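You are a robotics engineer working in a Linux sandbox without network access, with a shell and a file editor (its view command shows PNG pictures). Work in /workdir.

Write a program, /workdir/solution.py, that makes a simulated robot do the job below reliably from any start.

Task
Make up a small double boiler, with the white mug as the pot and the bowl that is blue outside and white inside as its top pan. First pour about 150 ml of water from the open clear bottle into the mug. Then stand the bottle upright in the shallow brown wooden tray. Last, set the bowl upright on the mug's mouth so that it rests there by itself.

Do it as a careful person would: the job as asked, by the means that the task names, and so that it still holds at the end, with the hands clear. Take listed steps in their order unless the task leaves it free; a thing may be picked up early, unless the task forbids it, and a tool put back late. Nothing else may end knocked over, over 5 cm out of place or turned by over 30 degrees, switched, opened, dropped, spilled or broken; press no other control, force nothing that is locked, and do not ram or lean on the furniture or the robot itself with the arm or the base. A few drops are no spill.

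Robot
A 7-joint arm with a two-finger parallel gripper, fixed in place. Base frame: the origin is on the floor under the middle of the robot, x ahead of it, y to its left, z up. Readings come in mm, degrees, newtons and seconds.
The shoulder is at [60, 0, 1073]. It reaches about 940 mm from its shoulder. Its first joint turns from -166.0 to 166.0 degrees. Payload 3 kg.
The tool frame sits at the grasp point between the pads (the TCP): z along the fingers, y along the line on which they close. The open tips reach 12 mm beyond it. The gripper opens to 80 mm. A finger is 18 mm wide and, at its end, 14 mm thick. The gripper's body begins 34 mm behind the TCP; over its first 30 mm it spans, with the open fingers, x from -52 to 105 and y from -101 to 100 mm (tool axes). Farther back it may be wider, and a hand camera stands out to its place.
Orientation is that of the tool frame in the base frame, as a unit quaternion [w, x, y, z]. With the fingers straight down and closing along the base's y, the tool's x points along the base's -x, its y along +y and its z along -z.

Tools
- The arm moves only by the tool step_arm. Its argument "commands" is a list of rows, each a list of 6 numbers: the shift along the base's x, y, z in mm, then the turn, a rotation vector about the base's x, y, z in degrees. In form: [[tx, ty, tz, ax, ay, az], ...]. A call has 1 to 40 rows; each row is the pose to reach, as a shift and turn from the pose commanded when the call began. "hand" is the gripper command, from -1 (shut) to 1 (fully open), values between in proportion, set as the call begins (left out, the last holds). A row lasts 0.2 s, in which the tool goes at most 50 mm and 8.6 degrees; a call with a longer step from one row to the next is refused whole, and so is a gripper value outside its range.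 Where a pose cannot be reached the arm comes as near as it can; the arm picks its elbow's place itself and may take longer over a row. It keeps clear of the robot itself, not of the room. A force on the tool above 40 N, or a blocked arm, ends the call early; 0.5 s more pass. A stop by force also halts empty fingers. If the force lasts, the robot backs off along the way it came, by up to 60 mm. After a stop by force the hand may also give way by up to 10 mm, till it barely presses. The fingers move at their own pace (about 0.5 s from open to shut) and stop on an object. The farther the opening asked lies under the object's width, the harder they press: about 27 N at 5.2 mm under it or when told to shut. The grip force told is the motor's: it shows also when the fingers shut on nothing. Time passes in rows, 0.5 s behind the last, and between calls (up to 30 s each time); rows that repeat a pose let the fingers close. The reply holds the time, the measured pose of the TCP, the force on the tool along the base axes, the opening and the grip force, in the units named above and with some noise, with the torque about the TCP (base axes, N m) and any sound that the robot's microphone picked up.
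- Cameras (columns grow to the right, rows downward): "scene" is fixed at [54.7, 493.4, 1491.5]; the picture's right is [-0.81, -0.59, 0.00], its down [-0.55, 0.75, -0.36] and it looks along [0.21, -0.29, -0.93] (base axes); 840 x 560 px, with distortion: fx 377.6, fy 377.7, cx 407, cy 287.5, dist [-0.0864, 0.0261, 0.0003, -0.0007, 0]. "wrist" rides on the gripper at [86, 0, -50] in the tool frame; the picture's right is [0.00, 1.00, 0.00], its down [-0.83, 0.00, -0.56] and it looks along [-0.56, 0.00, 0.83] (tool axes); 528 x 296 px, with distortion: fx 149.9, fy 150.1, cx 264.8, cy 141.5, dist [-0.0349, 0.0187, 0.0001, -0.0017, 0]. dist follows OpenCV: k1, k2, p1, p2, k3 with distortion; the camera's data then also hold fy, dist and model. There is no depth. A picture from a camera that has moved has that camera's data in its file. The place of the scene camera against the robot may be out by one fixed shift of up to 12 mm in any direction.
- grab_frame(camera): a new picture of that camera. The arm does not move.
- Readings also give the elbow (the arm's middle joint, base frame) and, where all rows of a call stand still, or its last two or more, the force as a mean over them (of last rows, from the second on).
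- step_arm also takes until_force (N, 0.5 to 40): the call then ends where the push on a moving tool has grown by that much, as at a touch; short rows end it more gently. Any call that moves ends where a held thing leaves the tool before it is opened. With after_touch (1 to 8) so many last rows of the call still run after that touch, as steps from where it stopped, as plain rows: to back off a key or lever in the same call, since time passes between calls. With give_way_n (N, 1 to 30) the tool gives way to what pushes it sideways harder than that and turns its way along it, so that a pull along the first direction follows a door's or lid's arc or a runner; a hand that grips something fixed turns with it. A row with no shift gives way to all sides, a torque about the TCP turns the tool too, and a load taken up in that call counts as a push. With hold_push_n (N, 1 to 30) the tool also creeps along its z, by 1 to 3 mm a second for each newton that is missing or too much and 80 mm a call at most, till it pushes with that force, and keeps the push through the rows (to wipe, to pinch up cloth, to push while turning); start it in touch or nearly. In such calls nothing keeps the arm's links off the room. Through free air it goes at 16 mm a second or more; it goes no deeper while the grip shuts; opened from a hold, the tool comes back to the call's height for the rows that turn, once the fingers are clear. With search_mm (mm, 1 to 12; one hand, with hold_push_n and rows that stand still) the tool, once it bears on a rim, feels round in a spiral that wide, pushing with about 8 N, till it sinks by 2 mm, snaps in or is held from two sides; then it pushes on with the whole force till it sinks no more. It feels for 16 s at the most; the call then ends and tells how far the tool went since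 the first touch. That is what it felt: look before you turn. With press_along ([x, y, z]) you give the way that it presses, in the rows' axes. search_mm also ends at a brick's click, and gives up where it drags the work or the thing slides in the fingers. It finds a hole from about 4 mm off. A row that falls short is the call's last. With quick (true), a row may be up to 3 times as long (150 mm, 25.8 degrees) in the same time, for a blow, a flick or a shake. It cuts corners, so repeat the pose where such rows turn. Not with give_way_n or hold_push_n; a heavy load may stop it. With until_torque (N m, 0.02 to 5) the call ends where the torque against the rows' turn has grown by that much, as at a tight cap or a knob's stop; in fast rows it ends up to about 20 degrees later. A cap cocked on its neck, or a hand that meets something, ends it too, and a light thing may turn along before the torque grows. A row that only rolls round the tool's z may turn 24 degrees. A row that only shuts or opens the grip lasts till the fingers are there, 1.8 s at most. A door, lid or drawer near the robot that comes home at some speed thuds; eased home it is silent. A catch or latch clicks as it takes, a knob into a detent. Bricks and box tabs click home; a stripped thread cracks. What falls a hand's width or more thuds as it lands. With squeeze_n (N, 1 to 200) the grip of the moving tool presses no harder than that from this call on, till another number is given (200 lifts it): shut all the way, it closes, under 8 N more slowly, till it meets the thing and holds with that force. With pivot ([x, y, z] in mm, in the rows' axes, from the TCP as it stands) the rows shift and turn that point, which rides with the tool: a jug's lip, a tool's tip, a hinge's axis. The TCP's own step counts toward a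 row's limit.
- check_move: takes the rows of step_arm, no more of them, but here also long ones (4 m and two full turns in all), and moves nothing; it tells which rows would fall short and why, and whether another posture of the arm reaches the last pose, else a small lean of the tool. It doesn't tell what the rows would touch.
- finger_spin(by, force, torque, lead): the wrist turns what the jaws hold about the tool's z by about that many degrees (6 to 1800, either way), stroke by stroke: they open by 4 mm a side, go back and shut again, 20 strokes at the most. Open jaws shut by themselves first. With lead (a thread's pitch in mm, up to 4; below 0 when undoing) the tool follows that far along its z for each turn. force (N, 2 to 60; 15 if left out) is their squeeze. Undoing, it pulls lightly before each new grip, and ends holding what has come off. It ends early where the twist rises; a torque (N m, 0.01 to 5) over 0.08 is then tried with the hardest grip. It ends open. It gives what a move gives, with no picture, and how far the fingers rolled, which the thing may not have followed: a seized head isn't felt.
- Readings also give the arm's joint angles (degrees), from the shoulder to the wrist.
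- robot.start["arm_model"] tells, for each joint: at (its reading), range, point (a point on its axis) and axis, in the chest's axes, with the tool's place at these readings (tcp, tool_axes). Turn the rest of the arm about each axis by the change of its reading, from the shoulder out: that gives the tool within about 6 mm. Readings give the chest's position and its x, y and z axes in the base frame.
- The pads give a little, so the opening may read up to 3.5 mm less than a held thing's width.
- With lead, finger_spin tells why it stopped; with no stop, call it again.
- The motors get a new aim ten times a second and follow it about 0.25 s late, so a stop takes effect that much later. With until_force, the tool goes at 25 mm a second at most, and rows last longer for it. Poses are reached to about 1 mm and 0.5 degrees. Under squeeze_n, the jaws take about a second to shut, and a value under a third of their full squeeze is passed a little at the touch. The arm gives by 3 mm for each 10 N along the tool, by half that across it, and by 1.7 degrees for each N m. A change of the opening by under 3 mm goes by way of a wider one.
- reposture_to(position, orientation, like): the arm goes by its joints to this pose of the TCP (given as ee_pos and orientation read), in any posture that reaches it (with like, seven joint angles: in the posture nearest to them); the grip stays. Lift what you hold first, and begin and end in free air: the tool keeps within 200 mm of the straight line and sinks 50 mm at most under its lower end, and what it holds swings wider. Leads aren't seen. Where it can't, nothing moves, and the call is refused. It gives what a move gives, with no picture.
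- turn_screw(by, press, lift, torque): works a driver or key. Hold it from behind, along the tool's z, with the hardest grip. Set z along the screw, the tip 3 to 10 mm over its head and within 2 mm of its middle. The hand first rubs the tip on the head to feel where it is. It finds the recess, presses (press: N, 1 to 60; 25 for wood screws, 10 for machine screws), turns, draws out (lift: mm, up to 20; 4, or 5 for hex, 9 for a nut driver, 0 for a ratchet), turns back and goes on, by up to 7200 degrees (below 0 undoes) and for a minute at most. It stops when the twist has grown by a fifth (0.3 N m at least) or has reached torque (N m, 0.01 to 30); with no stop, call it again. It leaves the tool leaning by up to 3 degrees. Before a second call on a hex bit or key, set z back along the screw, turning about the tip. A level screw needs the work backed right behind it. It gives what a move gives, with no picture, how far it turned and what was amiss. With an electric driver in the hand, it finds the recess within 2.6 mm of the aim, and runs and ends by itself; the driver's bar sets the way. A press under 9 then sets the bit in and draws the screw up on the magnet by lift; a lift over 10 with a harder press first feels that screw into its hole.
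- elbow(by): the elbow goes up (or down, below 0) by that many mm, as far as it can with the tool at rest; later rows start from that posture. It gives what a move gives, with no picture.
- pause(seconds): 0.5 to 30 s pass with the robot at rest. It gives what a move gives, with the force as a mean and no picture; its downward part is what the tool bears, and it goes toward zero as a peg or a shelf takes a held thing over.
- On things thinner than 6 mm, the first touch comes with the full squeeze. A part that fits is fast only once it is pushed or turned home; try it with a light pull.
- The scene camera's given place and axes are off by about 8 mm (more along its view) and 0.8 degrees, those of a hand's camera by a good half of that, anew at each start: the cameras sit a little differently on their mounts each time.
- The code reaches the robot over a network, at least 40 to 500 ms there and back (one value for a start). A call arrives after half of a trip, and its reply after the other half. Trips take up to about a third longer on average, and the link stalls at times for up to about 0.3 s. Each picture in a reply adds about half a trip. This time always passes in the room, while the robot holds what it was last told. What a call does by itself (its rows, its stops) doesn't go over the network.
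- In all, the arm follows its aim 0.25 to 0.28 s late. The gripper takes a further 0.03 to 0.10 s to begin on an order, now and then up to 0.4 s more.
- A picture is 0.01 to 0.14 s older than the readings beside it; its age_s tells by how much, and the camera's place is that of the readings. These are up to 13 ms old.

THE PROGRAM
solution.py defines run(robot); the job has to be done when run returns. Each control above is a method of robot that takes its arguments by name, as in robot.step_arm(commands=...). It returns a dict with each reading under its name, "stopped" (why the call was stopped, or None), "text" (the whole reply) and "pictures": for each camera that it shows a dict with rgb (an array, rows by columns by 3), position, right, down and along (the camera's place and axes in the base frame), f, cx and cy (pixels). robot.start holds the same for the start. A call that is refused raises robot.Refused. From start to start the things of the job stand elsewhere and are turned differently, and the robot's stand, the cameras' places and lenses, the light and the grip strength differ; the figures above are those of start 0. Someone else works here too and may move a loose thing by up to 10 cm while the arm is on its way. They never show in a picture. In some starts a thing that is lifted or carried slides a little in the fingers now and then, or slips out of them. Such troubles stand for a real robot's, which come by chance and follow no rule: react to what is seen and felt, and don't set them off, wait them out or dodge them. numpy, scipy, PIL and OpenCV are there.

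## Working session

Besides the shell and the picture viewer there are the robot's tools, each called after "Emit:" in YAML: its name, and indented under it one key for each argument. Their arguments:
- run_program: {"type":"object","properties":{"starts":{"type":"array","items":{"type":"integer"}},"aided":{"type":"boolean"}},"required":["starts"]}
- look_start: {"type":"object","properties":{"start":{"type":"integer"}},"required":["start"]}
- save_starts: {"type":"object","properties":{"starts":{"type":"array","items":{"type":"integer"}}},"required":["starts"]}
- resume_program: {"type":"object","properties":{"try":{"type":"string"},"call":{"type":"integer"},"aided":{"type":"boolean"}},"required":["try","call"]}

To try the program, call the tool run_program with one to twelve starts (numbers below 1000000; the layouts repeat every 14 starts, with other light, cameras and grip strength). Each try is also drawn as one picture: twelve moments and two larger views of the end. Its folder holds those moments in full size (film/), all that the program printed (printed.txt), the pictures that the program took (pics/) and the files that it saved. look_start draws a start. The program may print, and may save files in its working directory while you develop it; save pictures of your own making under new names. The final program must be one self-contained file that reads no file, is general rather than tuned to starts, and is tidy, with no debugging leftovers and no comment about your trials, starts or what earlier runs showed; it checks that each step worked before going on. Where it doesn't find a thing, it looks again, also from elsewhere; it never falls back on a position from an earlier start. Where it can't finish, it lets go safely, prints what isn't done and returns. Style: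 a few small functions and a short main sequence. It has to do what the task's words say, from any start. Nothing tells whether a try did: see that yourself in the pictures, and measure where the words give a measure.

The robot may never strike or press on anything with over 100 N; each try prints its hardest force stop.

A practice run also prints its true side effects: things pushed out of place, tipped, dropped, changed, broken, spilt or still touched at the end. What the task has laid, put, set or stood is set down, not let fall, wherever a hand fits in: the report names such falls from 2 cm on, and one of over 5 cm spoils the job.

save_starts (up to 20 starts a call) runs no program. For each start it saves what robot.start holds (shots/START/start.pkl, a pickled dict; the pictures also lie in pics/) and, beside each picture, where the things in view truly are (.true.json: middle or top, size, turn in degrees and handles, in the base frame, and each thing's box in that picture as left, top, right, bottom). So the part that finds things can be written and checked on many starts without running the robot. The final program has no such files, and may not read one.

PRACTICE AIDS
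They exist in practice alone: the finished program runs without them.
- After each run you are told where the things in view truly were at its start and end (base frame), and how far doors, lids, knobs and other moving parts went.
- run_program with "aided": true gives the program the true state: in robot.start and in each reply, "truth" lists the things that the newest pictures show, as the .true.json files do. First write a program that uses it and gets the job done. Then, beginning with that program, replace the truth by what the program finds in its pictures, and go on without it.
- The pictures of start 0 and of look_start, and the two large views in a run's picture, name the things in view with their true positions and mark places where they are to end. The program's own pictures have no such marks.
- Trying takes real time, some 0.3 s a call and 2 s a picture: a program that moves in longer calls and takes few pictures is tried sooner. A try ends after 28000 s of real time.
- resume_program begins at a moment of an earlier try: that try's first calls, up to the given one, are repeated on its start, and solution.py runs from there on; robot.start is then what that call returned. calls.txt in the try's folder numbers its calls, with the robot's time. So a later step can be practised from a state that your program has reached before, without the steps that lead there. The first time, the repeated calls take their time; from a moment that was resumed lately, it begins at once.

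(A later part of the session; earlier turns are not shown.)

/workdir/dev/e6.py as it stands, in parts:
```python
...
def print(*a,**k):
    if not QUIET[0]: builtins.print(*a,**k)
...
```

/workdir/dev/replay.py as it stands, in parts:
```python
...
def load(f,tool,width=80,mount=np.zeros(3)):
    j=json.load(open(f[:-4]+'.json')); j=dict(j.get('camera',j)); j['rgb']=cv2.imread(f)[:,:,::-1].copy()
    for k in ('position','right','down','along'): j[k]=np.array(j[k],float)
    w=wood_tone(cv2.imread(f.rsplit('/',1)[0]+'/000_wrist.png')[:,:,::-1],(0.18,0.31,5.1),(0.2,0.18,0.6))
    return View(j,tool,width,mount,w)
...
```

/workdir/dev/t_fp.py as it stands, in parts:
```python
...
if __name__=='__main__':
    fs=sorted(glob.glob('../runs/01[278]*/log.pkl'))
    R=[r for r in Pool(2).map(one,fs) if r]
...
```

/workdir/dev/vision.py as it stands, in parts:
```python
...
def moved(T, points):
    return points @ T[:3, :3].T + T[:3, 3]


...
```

View /tmp/a.png

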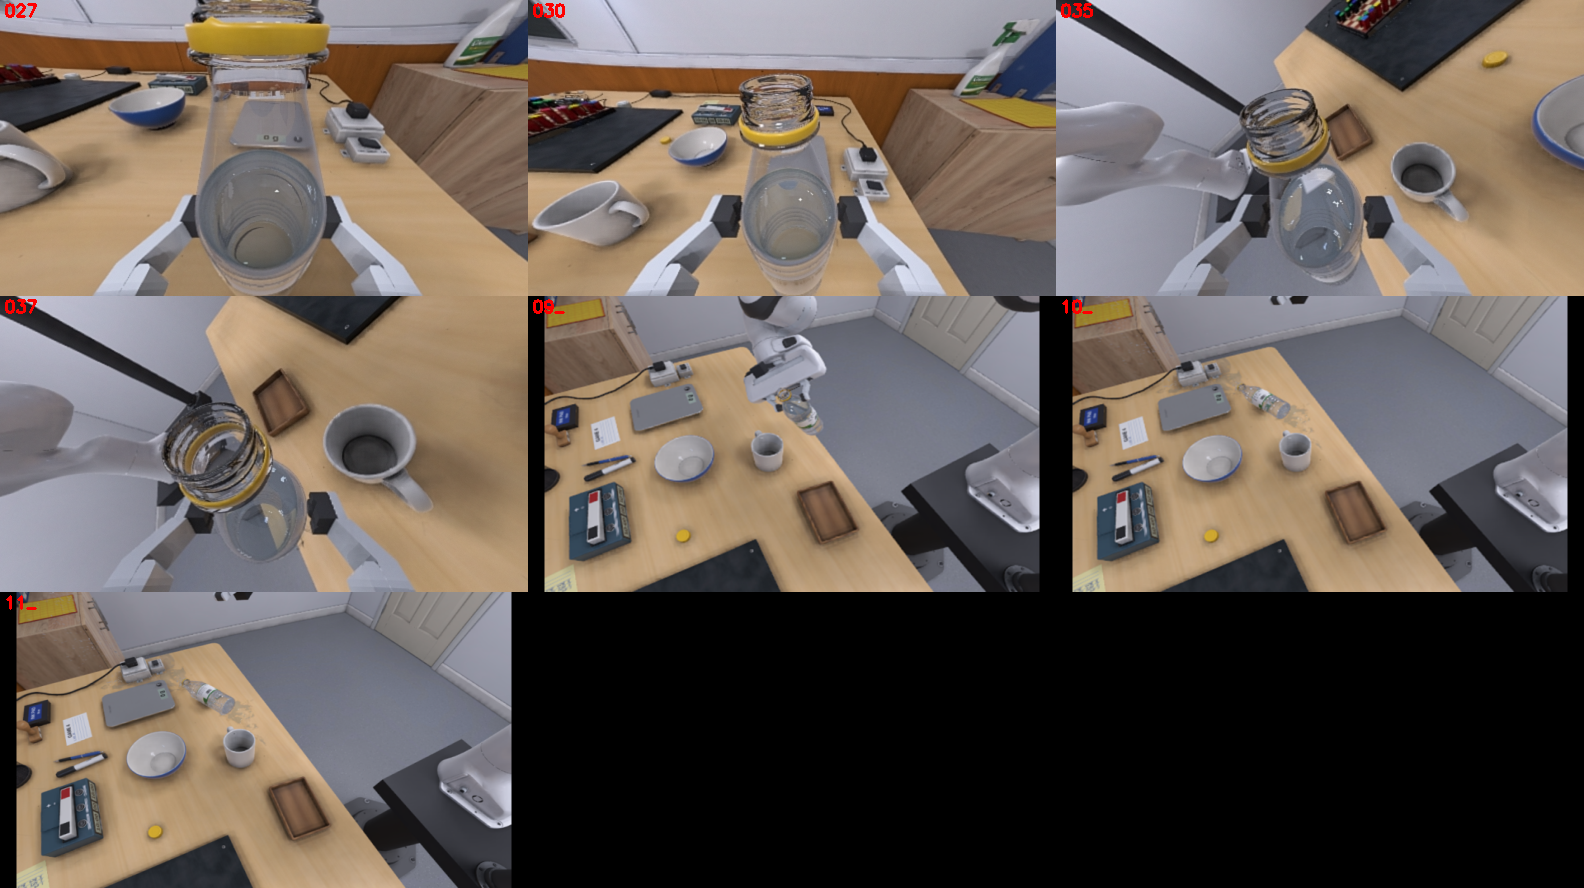

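```bash
cd /workdir/dev; cat > t_slide.py <<'E'
import glob,pickle,numpy as np
from sol import *
for f in sorted(glob.glob('../runs/01[278]*/log.pkl')+glob.glob('../runs/02[89]*/log.pkl')):
    L=pickle.load(open(f,'rb')); out=[]; prev=None
    for l in L:
        if l['held']=='bottle' and 'bottle' in l['truth']:
            c=moved(inv(l['tool']),np.array(l['truth']['bottle']['centre'])); h=106.5-c[0]
            if prev!='bottle': out.append([]); 
            out[-1].append((h,l['width']))
        prev=l['held']
    print(f.split('/')[2][4:].replace('start',''),' | '.join(f"{o[0][0]:.0f}>{o[min(1,len(o)-1)][0]:.0f}>{o[-1][0]:.0f} w{o[0][1]-o[min(1,len(o)-1)][1]:.1f},{o[0][1]-o[-1][1]:.1f}" for o in out),end=' ;; ')
E
python t_slide.py
```

```text
20 113>119>123 w-0.2,-0.1 ;; 21 113>114>120 w0.1,1.2 ;; 24 114>113>124 w0.0,0.4 | 112>112>113 w0.0,0.5 ;; 25 115>116>116 w0.0,1.0 ;; 26 117>118>123 w0.0,1.0 ;; 27 113>113>125 w0.0,1.6 | 110>113>118 w0.4,0.5 ;; 14 115>115>116 w0.0,-0.3 ;; 15 112>113>112 w0.0,0.3 ;; 16 110>110>110 w0.0,0.0 ;; 17 112>112>113 w0.0,-0.1 ;; 19 116>117>116 w0.0,0.6 ;; 22 112>111>112 w0.0,0.1 ;; 10 114>114>116 w0.0,0.6 ;; 11 113>113>113 w0.2,0.4 ;; 24 113>166>166 w15.5,15.5 | 113>176>176 w22.4,22.4 | 113>120>124 w-0.2,0.0 ;; 25 115>115>115 w0.0,1.3 ;; 27 113>113>117 w0.1,1.8 ;; 6 110>111>115 w0.0,0.4 ;; 2007 115>116>116 w0.0,-0.1 ;; 2031 115>115>115 w0.0,0.8 ;; 2039 110>112>123 w0.6,0.7 ;; 2046 112>112>112 w0.0,0.0 ;; 2052 114>115>124 w0.0,0.6 ;; 2060 117>119>124 w0.3,1.8 ;; 2085 120>119>119 w0.0,0.4 ;; 2087 112>112>112 w0.0,0.0 ;; 2096 114>114>124 w-0.1,0.5 ;; 2127 114>114>114 w0.0,0.2 ;; 2139 116>116>116 w0.0,0.3 ;; 909 108>108>109 w0.0,0.8 ;; 2001 118>119>118 w0.0,-0.2 ;; 2002 111>111>112 w0.0,-0.1 ;; 2003 114>114>114 w0.0,-0.3 ;; 2004 110>111>110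 w0.0,0.1 ;; 2005 110>110>111 w0.2,0.5 ;; 2006 116>215>215 w34.8,34.8 | 117>117>118 w0.0,0.9 | 117>116>116 w0.0,0.0 ;; 
```

```bash
cd /workdir; cmp solution.py dev/sol.py && echo same; cat solution.py
```

```text
same
"""Makes up a double boiler: pours water from the bottle into the mug, stands the bottle in the tray
and sets the bowl on the mug.

Units are mm, degrees and N. Poses are 4 x 4 matrices in the base frame; the origin of a thing is the
middle of its foot. Things are found by fitting their outlines to pictures of the wrist camera.
"""
import cv2
import numpy as np
from numpy.linalg import inv, norm
from scipy.optimize import minimize
from scipy.spatial.transform import Rotation

DESK = 740.0
CRUISE = 1120.0                      # at this height the hand clears everything on the desk
AXIS = np.array([60.0, 0.0, 0.0])    # the arm's first joint turns about the vertical through this point
UP = np.array([0.0, 0.0, 1.0])
RADIUS = dict(bottle=32, mug=39, bowl=75, tray=50)
HEIGHT = dict(bottle=213, mug=95, bowl=68, tray=22)
RING_HEIGHT = 198.7                  # of the yellow ring on the bottle's neck
SWIVEL_HEIGHT = 22.0                 # the point of the bowl's axis that stays over the mug's middle as it leans
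TRAY_FLOOR = 5.0
TRAY_INSIDE = np.array([136.0, 86.0])
WANTED_ML = 150.0
ML_PER_NEWTON = 102.0


class Trouble(Exception):
    """A step didn't work as planned."""


def require(condition, complaint):
    if not condition:
        raise Trouble(complaint)


# ---------------------------------------------------------------- geometry

def pose(position=(0, 0, 0), rotation=np.eye(3)):
    T = np.eye(4)
    T[:3, :3], T[:3, 3] = rotation, position
    return T


def turn(axis, degrees):
    return Rotation.from_rotvec(np.multiply(axis, degrees), degrees=True).as_matrix()


def toward(degrees):
    return turn(UP, degrees)[:, 0]


def bearing(T):
    return np.degrees(np.arctan2(T[1, 3] - AXIS[1], T[0, 3] - AXIS[0]))


def lean(T):
    return np.degrees(np.arccos(min(T[2, 2], 1)))


def raised(T, by):
    return pose(by * UP) @ T


def at_cruise(T):
    return raised(T, CRUISE - T[2, 3])


def facing(T, heading):
    """T, turned about its own z till its x points heading degrees left of the way out from the robot."""
    x, y, _ = toward(bearing(T) + heading) @ T[:3, :3]
    return T @ pose(rotation=turn(UP, np.degrees(np.arctan2(y, x))))


def drawn_back(tool, by):
    return tool @ pose(-by * UP)


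def moved(T, points):
    return points @ T[:3, :3].T + T[:3, 3]


def gap(A, B):
    """The shift and the turn from pose A to pose B, as a row for step_arm."""
    return np.r_[B[:3, 3] - A[:3, 3], Rotation.from_matrix(B[:3, :3] @ A[:3, :3].T).as_rotvec(degrees=True)]


def tilted(T, height, by):
    """T, turned by a rotation vector about the point on its axis at that height."""
    pivot = moved(T, height * UP)
    return pose(pivot, turn(by, 1)) @ pose(-pivot) @ T


def apart(A, B):
    return norm(A[:2, 3] - B[:2, 3])


def sweep(A, B, n):
    """n poses from A to B: straight if they lie close, else swinging round the robot."""
    swing = bearing(B) - bearing(A)
    swing *= abs(swing) > 15

    def swung(degrees):
        return pose(AXIS, turn(UP, degrees)) @ pose(-AXIS)
    d = gap(A, swung(-swing) @ B)
    return [swung(swing * s) @ pose(A[:3, 3] + d[:3] * s, turn(d[3:], s) @ A[:3, :3]) for s in np.arange(1, n + 1) / n]


def lathe(*profile):
    """Points on a body of revolution, from (radius, height) pairs."""
    a = np.linspace(0, 2 * np.pi, 32, endpoint=False)
    return np.vstack([np.c_[r * np.cos(a), r * np.sin(a), z + 0 * a] for r, z in profile])


def box(xs, ys, zs):
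    return np.stack(np.meshgrid(xs, ys, zs), -1).reshape(-1, 3).astype(float)


# ---------------------------------------------------------------- seeing

# A shape is a list of convex parts, each with the colour that sets it off.
RING = lathe((14.3, RING_HEIGHT - 1.9), (14.3, RING_HEIGHT + 1.9))
MOUTH = lathe((30, 95))
SHAPES = dict(
    mug=[(lathe((33.5, 0), (38, 10), (40, 95)), "white")],
    bowl=[(lathe((28, 0), (52, 18), (66.5, 38), (75, 67)), "pale"), (lathe((73.8, 68.3)), "white")],
    tray=[(box((-74, 74), (-49, 49), (0, 20)), "brown")],
    bottle=[(lathe((29, 0), (32, 60), top), "pale") for top in ((32, 105), (31, 139))] + [(RING, "yellow")])
LEAST_FIT = dict(mug=0.3, bowl=0.4, tray=0.4, bottle=0.23)
BOWL_EDGES = SHAPES["bowl"] + [(points, "light") for points, _ in SHAPES["bowl"]]
HANDLE = [(box((42, 76), (-7, 7), (22, 86)), "white")]
RING_FRONT = [(np.r_[RING[i:i + 5], RING[i + 32:i + 37]], "yellow") for i in (8, 12, 16, 20)]
COVER = dict(bottle=lathe((34, 0), (34, 140), (18, 185), (18, 215)), bowl=lathe((35, -2), (55, 16), (70, 38), (78, 69)))

# The hand, in the tool frame.
FINGER = np.r_[box((-11, 11), (-3, 15), (13, -12)), box((-11, 11), (14, 35), (-36,))]
PALM = box((-50, 25), (-100, 100), (-33,))
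OPEN_TIPS = np.array([[0.8, -44.2, 2.1], [0.8, 44.2, 2.1]])


def tones(rgb):
    """Each pixel's redness, warmth and lightness, on a log scale."""
    r, g, b = np.log(rgb.astype(np.float32) + 4).transpose(2, 0, 1)
    return np.dstack([r - g, g - b, g])


def wood_tone(rgb, about, within):
    """The tones of the desk's wood in a picture, sought about the given ones."""
    wood = tones(rgb)[(abs(tones(rgb) - about) < within).all(2)]
    return np.median(wood, 0) if len(wood) > 2000 else np.float32(about)


def colour_maps(rgb, wood):
    """How well each pixel shows each colour, from 0 to 1, judged against the desk's wood; and its lightness."""
    red, warm, light = (tones(rgb) - wood_tone(rgb, wood, (0.08, 0.13, 0.6))).transpose(2, 0, 1)
    pale = -(red + warm) / 0.35
    maps = dict(pale=pale,
                white=np.minimum.reduce([pale, (warm + 0.6) / 0.2, (light + 1.0) / 0.5]),
                brown=np.minimum((red - 0.5 * warm) / 0.1, (0.5 - warm) / 0.2),
                yellow=(warm - 2 * np.maximum(red, -0.03) - 0.05) / 0.4)
    return dict({colour: np.clip(m, 0, 1) for colour, m in maps.items()}, light=3 * light)


class View:
    """A wrist picture freed of its distortion, as colour maps that are blank where the hand hides the room."""
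    MARGIN = 10

    def __init__(self, picture, tool, width, mount, wood):
        self.tool = tool
        self.axes = np.array([picture[k] for k in ("right", "down", "along")])
        self.eye = picture["position"] + mount @ self.axes
        self.focal = np.array([picture["f"], picture["fy"]])
        self.centre = np.array([picture["cx"], picture["cy"]]) + self.MARGIN
        real, ideal = (np.vstack([np.c_[np.diag(self.focal), c], UP]) for c in (self.centre - self.MARGIN, self.centre))
        size = [n + 2 * self.MARGIN for n in picture["rgb"].shape[1::-1]]
        warp = cv2.initUndistortRectifyMap(real, np.array(picture["dist"]), None, ideal, size, cv2.CV_32F)
        self.rgb = cv2.remap(picture["rgb"], *warp, cv2.INTER_LINEAR)
        self.maps = {colour: cv2.remap(m, *warp, cv2.INTER_LINEAR, borderValue=np.nan)
                     for colour, m in colour_maps(picture["rgb"], wood).items()}
        finger = FINGER + (0, width / 2, 0)
        for part in (PALM, finger, finger * (1, -1, 1)):
            self.blank(moved(tool, part))

    def project(self, points):
        c = (points - self.eye) @ self.axes.T
        return (self.centre + self.focal * c[..., :2] / np.maximum(c[..., 2:], 5)).astype(np.float32)

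    def blank(self, points):
        hull = cv2.convexHull(self.project(points)).round().astype(np.int32)
        hidden = cv2.fillConvexPoly(np.zeros(self.rgb.shape[:2], np.uint8), hull, 1) > 0
        for m in self.maps.values():
            m[hidden] = np.nan

    def sample(self, colour, pixels):
        return cv2.remap(self.maps[colour], pixels.astype(np.float32), None, cv2.INTER_LINEAR, borderValue=np.nan)

    def contrast(self, points, colour):
        """How much more of a colour lies inside the points' outline than outside it, and the share in sight."""
        hull = cv2.convexHull(self.project(points))[:, 0]
        loop = np.r_[hull, hull[:1]] @ (1, 1j)
        arc = np.r_[0, np.cumsum(abs(np.diff(loop)))]
        edge = np.interp(np.arange(-1, 65) / 64 * arc[-1], arc, loop, period=arc[-1])
        outward = np.exp(1j * np.angle(edge[2:] - edge[:-2])) * -1j
        steps = max(cv2.contourArea(hull) / arc[-1], 1.5) ** np.linspace(0, 1, 4)
        probes = edge[1:-1] + outward * np.r_[-steps, steps][:, None]
        values = self.sample(colour, np.dstack([probes.real, probes.imag]))
        jumps = values[:4] - values[4:]
        if colour == "light":        # an edge counts whichever side is lighter
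            jumps = np.minimum(abs(jumps[:2]), 0.6)
        return np.nansum(jumps) / jumps.size, np.isfinite(jumps).mean()


def match(views, shape, T):
    """The mean contrast of a shape at the pose T, and the mean share of it in sight."""
    return np.mean([view.contrast(moved(T, points), colour) for view in views for points, colour in shape], 0)


def fit(views, shape, T):
    contrast, in_sight = match(views, shape, T)
    return contrast / (in_sight + 0.2)


def contrast_of(views, shape):
    return lambda T: match(views, shape, T)[0]


def refine(score, T, free):
    """Improve a pose's score by shifts along (0 to 2) and turns about (3 to 5) its own axes."""
    def varied(x):
        d = np.eye(6)[:, free] @ x
        return T @ pose(d[:3], turn(d[3:], 1))
    x = np.zeros(len(free))
    for step in (4, -2):
        options = dict(initial_simplex=x + step * np.eye(len(x) + 1)[:, 1:], xatol=0.1, fatol=1e-4)
        x = minimize(lambda x: -score(varied(x)), x, method="Nelder-Mead", options=options).x
    return varied(x)


def search(views, name, around, reach, others):
    """The pose of a thing within reach of the pose around, level with it and beside the others; or None."""
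    shape, steps = SHAPES[name], np.arange(-reach, reach + 1, 10.0)
    places = box(steps, steps, [0])
    places = places[norm(places, axis=1) <= reach] + around[:3, 3]
    for other, T in others.items():
        places = places[norm(places[:, :2] - T[:2, 3], axis=1) > RADIUS[other] + 15]
    points, colour = shape[0]
    middle = points.mean(0)
    inside, outside = (middle + (points[::4] - middle) * scale for scale in (0.6, (1.7, 1.7, 1)))
    rough = sum(sign * np.nan_to_num(view.sample(colour, view.project(places[:, None] + probes)), nan=0.5).mean(1)
                for view in views for probes, sign in ((inside, 1), (outside, -1)))
    yaws, free = (range(0, 180, 15), [0, 1, 5]) if name == "tray" else ([0], [0, 1])
    poses = [pose(place, around[:3, :3] @ turn(UP, yaw)) for place in places[np.argsort(-rough)[:200]] for yaw in yaws]
    starts = []
    for T in sorted(poses, key=lambda T: -fit(views, shape, T)):
        if len(starts) < 4 and all(apart(T, S) > 25 for S in starts):
            starts.append(T)
    best = max((refine(contrast_of(views, shape), T, free) for T in starts), key=lambda T: fit(views, shape, T))
    if name == "mug":
        turned = [best @ pose(rotation=turn(UP, yaw)) for yaw in range(0, 360, 10)]
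        best = max(turned, key=contrast_of(views, HANDLE))
    return best if fit(views, shape, best) > LEAST_FIT[name] else None


def fit_bowl(view, guess, pivot):
    """The bowl's pose, where it may have tilted about the pose pivot and slid along its z since the guess."""
    def score(T):        # of two poses that look alike, the one that has stayed at the pivot
        return match([view], BOWL_EDGES, T)[0] - 0.002 * norm((T @ inv(guess) @ pivot - pivot)[:3, 3])
    tilts = range(-28, 29, 7)
    starts = [pivot @ pose(z * UP, turn([x, y, 0], 1)) @ inv(pivot) @ guess for x, y, z in box(tilts, tilts, (0, 10))]
    starts = [guess] + sorted(starts, key=score)[-4:]
    return max((refine(score, T, [0, 1, 2, 3, 4]) for T in starts), key=score)


def camera_shift(views):
    """How far the camera sits off its given place, from where the dark tips of the open fingers show."""
    view = views[0]
    tips = moved(view.tool, OPEN_TIPS)
    given = view.project(tips)
    (left, top), (right, bottom) = (given + [(-40, -35), (40, 35)]).astype(int)
    light = cv2.GaussianBlur(np.sort([v.rgb.max(2) for v in views], 0)[-2], (0, 0), 0.7)      # the lightest may glint
    dark = np.uint8(light < 0.5 * np.median(light[top:bottom, left:right]))
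    _, _, stats, blobs = cv2.connectedComponentsWithStats(cv2.morphologyEx(dark, cv2.MORPH_OPEN, np.ones((7, 7))))
    blobs = blobs[(stats[:, 4] > 300) & (stats[:, 4] < 2500)]
    require(len(blobs) >= 2, "the finger tips don't show")
    seen = np.array([blobs[norm(blobs - pixel, axis=1).argmin()] for pixel in given])
    require(norm(seen - given, axis=1).max() < 45 and abs(seen[0, 1] - seen[1, 1]) < 8, "the finger tips don't show")
    rays = np.c_[(seen - view.centre) / view.focal, [1, 1]]
    depth = norm(tips[0] - tips[1]) / norm(rays[0] - rays[1])
    return ((tips - view.eye) @ view.axes.T - rays * depth).mean(0)


# ---------------------------------------------------------------- planning

# Balls (x, y, z, radius) that fill the hand, in the tool frame, and the things, in their own frames.
HAND_BALLS = np.array([(x, y, -47, 13) for x in (-9, 9) for y in (-89, -60, 60, 89)]
                      + [(0, y, -78, 31) for y in (-72, -36, 0, 36, 72)]
                      + [(-36, 0, -60, 24), (90, 0, -57, 24), (0, -62, -128, 30), (0, -47, 0, 13), (0, 47, 0, 13)]
                      + [(0, 0, z, 50) for z in (-135, -185, -235)], float)
BALLS = dict(bottle=np.array([(0, 0, z, 33) for z in (33, 65, 95, 125)] + [(0, 0, 160, 24), (0, 0, 198, 16)]),
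             bowl=np.array([(*(50 * toward(a) + 50 * UP), 30) for a in range(0, 360, 45)] + [(0, 0, 30, 30)]))


class Planner:
    """Plays routes through on the arm's model."""

    def __init__(self, start):
        model, chest = start["arm_model"], np.array(start["chest position"])
        self.zero, (self.low, self.high) = np.array(model["at"]), np.array(model["range"]).T
        self.points, self.axes = model["point"] + chest, np.array(model["axis"])
        self.tool = pose(model["tcp"] + chest, np.array(model["tool_axes"]).T)

    def forward(self, q):
        """The joints' points and axes and the tool's pose for each row of joint angles."""
        T, points, axes = np.tile(np.eye(4), (len(q), 1, 1)), [], []
        for i, (point, axis) in enumerate(zip(self.points, self.axes)):
            points.append(T[:, :3, :3] @ point + T[:, :3, 3])
            axes.append(T[:, :3, :3] @ axis)
            T[:, :3, :3] = T[:, :3, :3] @ turn(axis, q[:, i:i + 1] - self.zero[i])
            T[:, :3, 3] = points[-1] - T[:, :3, :3] @ point
        return np.stack(points, 1), np.stack(axes, 1), T @ self.tool

    def follow(self, q, goals):
        """Move the joints toward the goals by least motion, as the arm does; gives them and the miss."""
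        for _ in range(5):
            points, axes, T = self.forward(q)
            twist = Rotation.from_matrix(goals[:, :3, :3] @ T[:, :3, :3].swapaxes(1, 2)).as_rotvec()
            error = np.c_[(goals - T)[:, :3, 3] / 300, twist]
            Jt = np.concatenate([np.cross(axes, T[:, None, :3, 3] - points) / 300, axes], 2)
< truncated lines 330-445 >
...in()]

    def approach(self, name, options, route, looks, passing=()):
        """Take the best route toward a thing up to its last look, and start over if the thing has been moved.
        looks are indices into the route. Gives the option taken."""
        for _ in range(4):
            option, reached = self.plan(options, route, passing), 0
            way = route(option)
            for index in looks:
                self.move(*route(option)[reached:index + 1], pace=0.5 if reached else 1)
                view, before, reached = self.look(), self.things[name], index + 1
                self.check_grasp(view)
                seen = self.spot(name, view)
                if not seen or apart(before, self.things[name]) > 20:
                    self.move(*way[index::-1])
                    require(seen, f"the {name} isn't where it was")
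                    break
            else:
                return option
        raise Trouble(f"the {name} keeps moving")

    def take(self, name, T, widths):
        """Shut the fingers on the thing that stands at T."""
        self.set_fingers(0)
        require(widths[0] < self.reading["width"] < widths[1], f"the fingers missed the {name}")
        self.held, self.grasp, self.picked_at = name, inv(self.tool) @ T, (self.tool, T)

    def check_grasp(self, view):
        """Follow how the held thing has slid in the fingers, and blank it out of the view."""
        if self.held == "bottle":
            self.grasp = bottle_in_hand(self, view)
        elif self.held == "bowl":
            self.grasp = bowl_in_hand(self, view)
        if self.held:
            view.blank(moved(view.tool @ self.grasp, COVER[self.held]))

    def release(self):
        """Open gently and draw the hand back."""
        self.set_fingers(self.reading["width"] + 7)
        self.set_fingers(60 if self.held == "bowl" else 80)
        self.held = None
        self.move(drawn_back(self.tool, 75), pace=0.4)

    def put_back(self):
        """Lower the held thing onto the place that it was taken from."""
        def route(heading):
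            down = self.holding_at(facing(self.things[self.held], heading))
            back = drawn_back(down, 75)
            return [at_cruise(self.tool), at_cruise(down), raised(down, 15), raised(back, 15), at_cruise(back)]
        down = self.picked_at[0]
        if apart(self.tool, down) > 20:
            up, over, down, *_ = route(self.plan(range(0, 360, 15), route, passing=["tray", "mug"]))
            self.move(up, over, pace=0.6)
        self.move(raised(down, -25), pace=0.12, touch=2)

    def let_go(self):
        """Set down what the hand still holds, and bring the hand clear."""
        self.weigh(1)
        if self.held and self.reading["width"] > 1.5:
            self.put_back()
        if self.held or self.tool[2, 3] < CRUISE - 20:
            self.release()
            self.move(at_cruise(self.tool))


def survey(worker, missing=tuple(SHAPES)):
    """Sweep over the desk, calibrate the camera and find the things; sweep nearer and farther for those missed."""
    worker.set_fingers(80)
    for azimuths, radius in ((range(0, 101, 25), 480), (range(100, -21, -20), 400), (range(-20, 101, 20), 600)):
        views = [worker.overlook(azimuth, radius, CRUISE + 40) for azimuth in azimuths]
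        shift = camera_shift(views)
        worker.mount = worker.mount + shift
        for view in views:
            view.eye = view.eye + shift @ view.axes
        missing = [name for name in missing if not worker.find(name, views, pose(AXIS + DESK * UP), 980)]
        if not missing:
            return
    raise Trouble(f"the {missing[0]} wasn't found")


def look_over(worker, name):
    """Look at a thing from above, and survey the desk again if it isn't there."""
    for _ in range(2):
        T = worker.things[name]
        view = worker.overlook(min(bearing(T), 100), np.clip(apart(T, pose(AXIS)) - 120, 400, 620), CRUISE + 20)
        if worker.spot(name, view):
            return view
        survey(worker, [name])
    raise Trouble(f"the {name} wasn't found")


# ---------------------------------------------------------------- the bottle

def ring_in_hand(view, grasp):
    """Where the held bottle's yellow ring is in the tool frame."""
    starts = [view.tool @ grasp @ pose(shift) for shift in box(range(-12, 13, 3), [0], range(-30, 9, 2))]
    score = contrast_of([view], RING_FRONT)
    best = refine(score, max(starts, key=score), [0, 1, 2])
    require(fit([view], RING_FRONT, best) > 0.22, "the bottle has slipped in the hand")
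    return moved(inv(view.tool) @ best, RING_HEIGHT * UP) * (1, 0, 1)      # the fingers keep it centred


def bottle_in_hand(worker, view):
    """The bottle's pose in the tool frame: it pivots about its middle, which creeps outward as it slides down."""
    require(worker.reading["width"] > 50, "the bottle has slipped in the hand")
    first = inv(worker.picked_at[0]) @ worker.picked_at[1]
    ahead, _, above = moved(inv(first), ring_in_hand(view, first)) - RING_HEIGHT * UP
    tilt = turn([0, 1, 0], np.degrees((ahead + 0.2 * above) / (RING_HEIGHT - HEIGHT["bottle"] / 2)))
    return first @ pose([ahead, 0, RING_HEIGHT + above], tilt) @ pose(-RING_HEIGHT * UP)


def pick_bottle(worker):
    """Take the bottle from the side, at the height that keeps its ring in the camera's sight."""
    for name in ("mug", "bottle"):
        view = look_over(worker, name)
    height = np.clip(RING_HEIGHT - 1 - moved(inv(view.tool), view.eye)[0], 104, 120)
    side_grip = pose([-4, 0, height], turn([0, 1, 0], 4) @ np.array([[0, 0, 1], [0, -1, 0], [1, 0, 0]]))

    def route(heading):
        grip = facing(worker.things["bottle"], heading) @ side_grip
        hover = raised(drawn_back(grip, 125), 60)
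        return [at_cruise(drawn_back(grip, 75)), hover, drawn_back(grip, 75), grip, raised(grip, 130)]
    heading = worker.approach("bottle", range(-100, 101, 10), route, looks=[1, 2], passing=["bottle"])
    *_, grip, lifted = route(heading)
    require(not worker.move(grip, pace=0.15, touch=4), "the fingers met something beside the bottle")
    worker.take("bottle", facing(worker.things["bottle"], heading), widths=(52, 68))
    ring = moved(worker.tool, ring_in_hand(worker.look(), worker.grasp))
    stood = pose(ring - RING_HEIGHT * UP, worker.picked_at[1][:3, :3])
    worker.grasp, worker.picked_at = inv(worker.tool) @ stood, (worker.tool, stood)
    worker.move(lifted, pace=0.5)
    worker.check_grasp(worker.look())


def tilted_over(T, heading, aside, tilt):
    """The bottle's pose as it tilts toward the thing at T; its lip comes down to the mug's mouth on the way."""
    upright = facing(T, heading)
    way = upright[:3, :3] @ toward(aside)
    stages = [0, 40, 45, 60, 72, 85]
    lip = (T[:3, 3] - way * np.interp(tilt, stages, [70, 35, 26, 12, 12, 12])
           + UP * np.interp(tilt, stages, [350, 310, 225, 178, 146, 125]))
    return pose(lip, turn(np.cross(UP, way), tilt)) @ pose(-13 * way - HEIGHT["bottle"] * UP, upright[:3, :3])


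def mouth_shows(view, mug):
    """Whether no desk shows where the mug's mouth should be."""
    return np.mean(view.sample("pale", view.project(moved(mug, MOUTH))[None]) < 0.5) < 0.1


def pour_water(worker):
    """Tilt the bottle over the mug bit by bit till it has become lighter by the water wanted."""
    pick_bottle(worker)
    if worker.full_weight is None:
        worker.full_weight = worker.weigh(20)

    def poured(seconds):
        return (worker.full_weight - worker.weigh(seconds)) * ML_PER_NEWTON

    def at(option, *tilts):
        return [worker.holding_at(tilted_over(worker.things["mug"], *option, tilt)) for tilt in tilts]
    options = [(heading, aside) for heading in range(-120, 136, 15) for aside in (-55, 55)]
    option = worker.approach("mug", options, lambda o: at(o, 0, 40, 45, 60, 72, 88, 45, 0), looks=[1, 2])
    try:
        for tilt in (60, 72):
            worker.move(*at(option, tilt), pace=0.4)
            view = worker.look()
            worker.check_grasp(view)
            require(mouth_shows(view, worker.things["mug"]), "the mug isn't under the bottle")
        tilt, amount = 76, poured(6)
        while amount < WANTED_ML - 6:        # the rest runs out as the bottle is weighed and tilted back
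            tilt += np.clip((WANTED_ML - 20 - amount) / 40, 0.3, 2)
            require(tilt < 105, "the bottle gives no more water")
            worker.move(*at(option, tilt), pace=0.17)
            amount = poured(6)
    finally:
        now = lean(worker.tool @ worker.grasp)
        worker.move(*at(option, *[t for t in (72, 60, 45, 40) if t < now], 0), pace=0.7)
    worker.check_grasp(worker.look())
    amount = poured(15)
    require(amount > WANTED_ML - 25, "too little water was poured")
    print(f"Poured {amount:.0f} ml.")


def stand_bottle(worker):
    """Set the bottle down in the middle of the tray and see that it stands there."""
    if not worker.held:
        look_over(worker, "tray")
        pick_bottle(worker)

    def route(option):
        tray = worker.things["tray"]
        down = worker.holding_at(raised(facing(tray, option[0]), TRAY_FLOOR))
        peek = worker.holding_at(tilted_over(tray, *option, 40))
        return [peek, raised(down, 130), raised(down, 30), down, drawn_back(down, 75), at_cruise(drawn_back(down, 75))]
    options = [(heading, aside) for heading in range(-100, 101, 10) for aside in (-70, 70)]
    option = worker.approach("tray", options, route, looks=[0], passing=["tray"])
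    worker.move(*route(option)[1:3], pace=0.7)
    worker.check_grasp(worker.look())
    _, _, above, down, *_ = route(option)
    worker.move(above)
    touched = worker.move(raised(down, -12), pace=0.06, touch=2)
    require(touched and abs(worker.tool[2, 3] - down[2, 3]) < 6, "the bottle didn't meet the tray's floor")
    worker.things["bottle"] = raised(worker.things["tray"], TRAY_FLOOR)
    worker.release()
    stands = worker.spot("bottle", worker.look())
    worker.move(at_cruise(worker.tool))
    look_over(worker, "tray")
    offset = moved(inv(worker.things["tray"]), worker.things["bottle"][:3, 3])[:2]
    require(stands and all(abs(offset) < TRAY_INSIDE / 2 - 24), "the bottle doesn't stand in the tray")


# ---------------------------------------------------------------- the bowl

def rim_grip(side, hand):
    """The tool's pose on the bowl's rim, in the bowl's frame, with either finger (hand is 1 or -1) inside."""
    rotation = turn([0, 1, 0], 20) @ np.array([[0, hand, 0], [hand, 0, 0], [0, 0, -1]])
    return pose(rotation=turn(UP, side)) @ pose([68.5, 0, 47.3], rotation)


def bowl_in_hand(worker, view):
    """The bowl's pose in the tool frame, if it still lies about as it was taken."""
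    seen = fit_bowl(view, view.tool @ worker.grasp, view.tool)
    first = view.tool @ inv(worker.picked_at[0]) @ worker.picked_at[1]
    require(fit([view], BOWL_EDGES, seen) > 0.2 and lean(inv(first) @ seen) < 12, "the bowl has slipped in the hand")
    return inv(view.tool) @ seen


def pinch_rim(worker, side, hand):
    """Slide the open fingers over the bowl's rim and shut them."""
    bowl = facing(worker.things["bowl"], side)
    grip = bowl @ rim_grip(0, hand)
    worker.move(drawn_back(grip, 45), pace=0.5)
    require(not worker.move(grip, pace=0.15, touch=4), "the fingers met something beside the bowl's rim")
    worker.take("bowl", bowl, widths=(5, 18))


def pick_bowl(worker):
    """Pinch the bowl's rim on the side toward the robot, and lift it. Tells which finger is inside."""
    if worker.things["bowl"][2, 3] < DESK + 50:      # else it hides the mug
        look_over(worker, "mug")
    look_over(worker, "bowl")
    worker.set_fingers(48)

    def route(option):
        grip = facing(worker.things["bowl"], 0) @ rim_grip(*option)
        near = drawn_back(grip, 67)
        return [at_cruise(near), raised(near, 100), near, grip, raised(grip, 140)]
    options = [(side, hand) for side in range(75, 286, 15) for hand in (1, -1)]
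    side, hand = worker.approach("bowl", options, route, looks=[1, 2], passing=["bowl"])
    pinch_rim(worker, side, hand)
    worker.move(raised(worker.tool, 140), pace=0.5)
    require(worker.weigh(2) > 2, "the bowl didn't come along")
    worker.check_grasp(worker.look())
    return hand


def leave_bowl(worker):
    """Let go of the bowl on the mug and see that its foot is in the mouth. Tells how far it leans."""
    left_at = worker.things["bowl"] = worker.tool @ worker.grasp
    worker.release()
    view = worker.look()
    bowl = fit_bowl(view, left_at, left_at)
    require(fit([view], BOWL_EDGES, bowl) > 0.33, "the bowl doesn't show on the mug")
    worker.things["bowl"] = bowl
    require(apart(bowl @ pose(SWIVEL_HEIGHT * UP), worker.things["mug"]) < 9, "the bowl's foot missed the mug's mouth")
    return lean(bowl)


def level_bowl(worker, side, hand):
    """Swivel the leaning bowl upright. The more it leans, the farther its foot has to go; and as the pinch gives,
    the hand rises a little more than that."""
    pinch_rim(worker, side, hand)
    bowl = worker.tool @ worker.grasp
    upright = tilted(bowl, 14 + 1.3 * lean(bowl), np.degrees(np.cross(bowl[:3, 2], UP)))
    worker.move(worker.holding_at(tilted(upright, 50, -1.5 * upright[:3, 1])), pace=0.1)


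def seat_bowl(worker):
    """Set the bowl in the mug's mouth, and right it till it rests level."""
    hand = pick_bowl(worker)

    def route(side):
        seat = worker.holding_at(raised(facing(worker.things["mug"], side), HEIGHT["mug"]))
        back = drawn_back(seat, 75)
        return [raised(seat, 60), raised(seat, 30), raised(seat, 7), seat, back, raised(back, 100)]
    side = worker.approach("mug", range(0, 360, 15), route, looks=[0, 1], passing=["mug"])
    _, _, above, seat, *_ = route(side)
    require(not worker.move(above, pace=0.1, touch=2), "the bowl met something above the mug")
    require(worker.move(raised(seat, -10), pace=0.03, touch=2), "the bowl didn't meet the mug")
    for _ in range(7):
        if leave_bowl(worker) < 4.5:
            return worker.move(at_cruise(worker.tool))
        level_bowl(worker, side, hand)
    raise Trouble("the bowl doesn't rest level on the mug")


# ---------------------------------------------------------------- the job

def attempt(worker, step):
    """Do a step; after a mishap, let go safely and try again."""
    for _ in range(8):
        try:
            return step(worker)
        except (Trouble, worker.robot.Refused) as mishap:
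            print(f"{step.__name__}: {mishap}")
            worker.let_go()
    raise Trouble("too many mishaps")


def run(robot):
    worker = Worker(robot)
    to_do = [survey, pour_water, stand_bottle, seat_bowl]
    try:
        while to_do:
            attempt(worker, to_do[0])
            to_do.pop(0)
        print("The double boiler is made up.")
    except (Trouble, robot.Refused) as mishap:
        print(f"Stopped: {mishap}. Not done: {', '.join(step.__name__ for step in to_do)}.")
```

```bash
cd /workdir; ls dev runs; cat dev/wrap.py
```

```text
dev:
aided1.py
cam.py
casts.npy
casts.py
cols.py
data.py
e1.py
e2.py
e3.py
e4.py
e5.py
e6.py
e7.py
e8.py
e9.py
head.py
kin.py
maps.py
masks.py
maxim.py
mkexp.py
mkexp0.py
mock.py
mock2.py
mont.py
motion.py
mounts.pkl
mounts.py
multi.py
padfit.py
pads.py
replay.py
rounds.py
shapefit.py
showlog.py
sol.py
sol_v1.py
sol_v2.py
sol_v4.py
sol_v6.py
t1.py
t2.py
t_bowl.py
t_bowl2.py
t_bowl3.py
t_bowl4.py
t_bowl5.py
t_bowl6.py
t_bowl7.py
t_bowl8.py
t_fp.py
t_fp2.py
t_hand.py
t_pour.py
t_ring.py
t_scene.py
t_slide.py
t_survey.py
t_tips.py
t_tips2.py
t_tips3.py
t_track.py
t_tray.py
truemount.py
vb.py
vision.py
wrap.py

runs:
002_start0
003_start0
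004_start0
005_start1
005_start2
006_start2
007_start2
008_start13
008_start3
008_start5
008_start7
008_start8
008_start9
009_start4
009_start9
010_start9
011_start9
012_start20
012_start21
012_start24
012_start25
012_start26
012_start27
013_start20
014_start20
014_start25
014_start27
015_start21
015_start24
015_start27
016_start21
016_start24
016_start25
016_start27
017_start14
017_start15
017_start16
017_start17
017_start19
017_start22
018_start10
018_start11
018_start24
018_start25
018_start27
018_start6
019_start101
019_start1010
019_start1111
019_start1212
019_start202
019_start303
019_start404
019_start505
019_start606
019_start707
019_start808
019_start909
027_start2096
027_start909
028_start2007
028_start2031
028_start2039
028_start2046
028_start2052
028_start2060
028_start2085
028_start2087
028_start2096
028_start2127
028_start2139
028_start909
029_start2001
029_start2002
029_start2003
029_start2004
029_start2005
029_start2006
030_start12020
030_start14142
030_start16180
030_start27182
030_start31415
030_start43429
030_start57721
030_start66016
030_start69314
030_start73205
030_start86602
030_start91596
031_start140003
031_start154003
031_start280004
031_start294004
031_start420005
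031_start434005
031_start560007
031_start574007
031_start700009
031_start714009
031_start840011
031_start854011

# ======== development wrapper
import pickle, traceback
np.set_printoptions(precision=1, suppress=True, linewidth=200)
LOG=[]; TRUTH={}
def _truth(tr):
    for t in tr or []:
        k={'water bottle':'bottle','mug':'mug','bowl':'bowl','piece tray':'tray'}.get(t['name'])
        if k: TRUTH[k]=t
def _true_foot(k):
    t=TRUTH[k]; p=np.array(t.get('centre',t.get('top'))[:2])
    return p-17.8*toward(t['yaw'])[:2] if k=='mug' else p
def _look(self):
    g=self.robot.grab_frame(camera='wrist'); _truth(g.get('truth'))
    tag='/'.join(f.name for f in traceback.extract_stack()[-4:-1])
    LOG.append(dict(tag=tag,pic=g['pictures']['wrist'],cam='wrist',tool=self.tool,width=self.reading['width'],truth=dict(TRUTH),L={k:np.r_[_true_foot(k),740] for k in TRUTH},mount=self.mount,wood=self.wood,held=self.held,grasp=self.grasp,things=dict(self.things),time=self.reading['time']))
    return View(g['pictures']['wrist'],self.tool,self.reading['width'],self.mount,self.wood)
Worker.look=_look
_search=search
def search(views,name,around,reach,others):
    T=_search(views,name,around,reach,others)
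    print(f'  [{len(LOG)-1}] {name}',None if T is None else f'{T[:3,3]} yaw {np.degrees(np.arctan2(T[1,0],T[0,0])):.0f} fit {fit(views,SHAPES[name],T):.2f}'+(f' err {T[:2,3]-_true_foot(name)}' if name in TRUTH else ''))
    return T
_costs=Planner.costs
def _c(self,*a):
    c=_costs(self,*a); print('  plan cost',round(c.min()),'of',np.isfinite(c).sum()) if np.isfinite(c.min()) else print('  plan NONE',a[0]); return c
Planner.costs=_c
_plan=Worker.plan
def _p(self,*a,**k):
    o=_plan(self,*a,**k); print('  option',o,'t',self.reading['time']); return o
Worker.plan=_p
_cg=Worker.check_grasp
def _g(self,view):
    _cg(self,view)
    if self.held:
        T=view.tool@self.grasp; c=moved(T,UP*HEIGHT[self.held]/2); t=TRUTH.get(self.held)
        print(f'  [{len(LOG)-1}] in hand',moved(inv(view.tool),c),f'lean {lean(T):.1f} width',self.reading['width'],*(('err',c-t['centre'],'true',t['tilt']) if t else ()))
Worker.check_grasp=_g
_w=Worker.weigh
def _wg(self,s):
    w=_w(self,s); print(f'  weigh {s} {w:.2f}', f'{(self.full_weight-w)*102:.0f} ml at {lean(self.tool@self.grasp):.1f}' if self.held=='bottle' and self.full_weight else ''); return w
Worker.weigh=_wg
_ms=mouth_shows
def mouth_shows(view,mug):
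    x=view.sample('pale',view.project(moved(mug,MOUTH))[None]); print(f'  mouth wood {np.mean(x<0.5):.2f} min {np.nanmin(np.r_[x[0],9]):.2f} seen {np.isfinite(x).mean():.2f}'); return _ms(view,mug)
_fb=fit_bowl
def fit_bowl(view,guess,pivot):
    T=_fb(view,guess,pivot); t=TRUTH.get('bowl'); print(f'      [{len(LOG)-1}] bowl fit {fit([view],BOWL_EDGES,T):.2f} foot {T[:3,3]} lean {lean(T):.1f}',*(('true',t['centre'],t['tilt']) if t else ())); return T
_mv=Worker.move
def _m(self,*g,**k):
    r=_mv(self,*g,**k)
    if r: print(f'  touch at {self.tool[2,3]-g[-1][2,3]:.1f} over goal')
    return r
Worker.move=_m
_run=run
def run(robot):
    _truth(robot.start.get('truth'))
    try: _run(robot)
    except Exception: traceback.print_exc(file=__import__('sys').stdout)
    finally:
        print('FINAL',{k:(t.get('centre'),t.get('tilt')) for k,t in TRUTH.items()}); pickle.dump(LOG,open('log.pkl','wb')); print(' '*1500)
```

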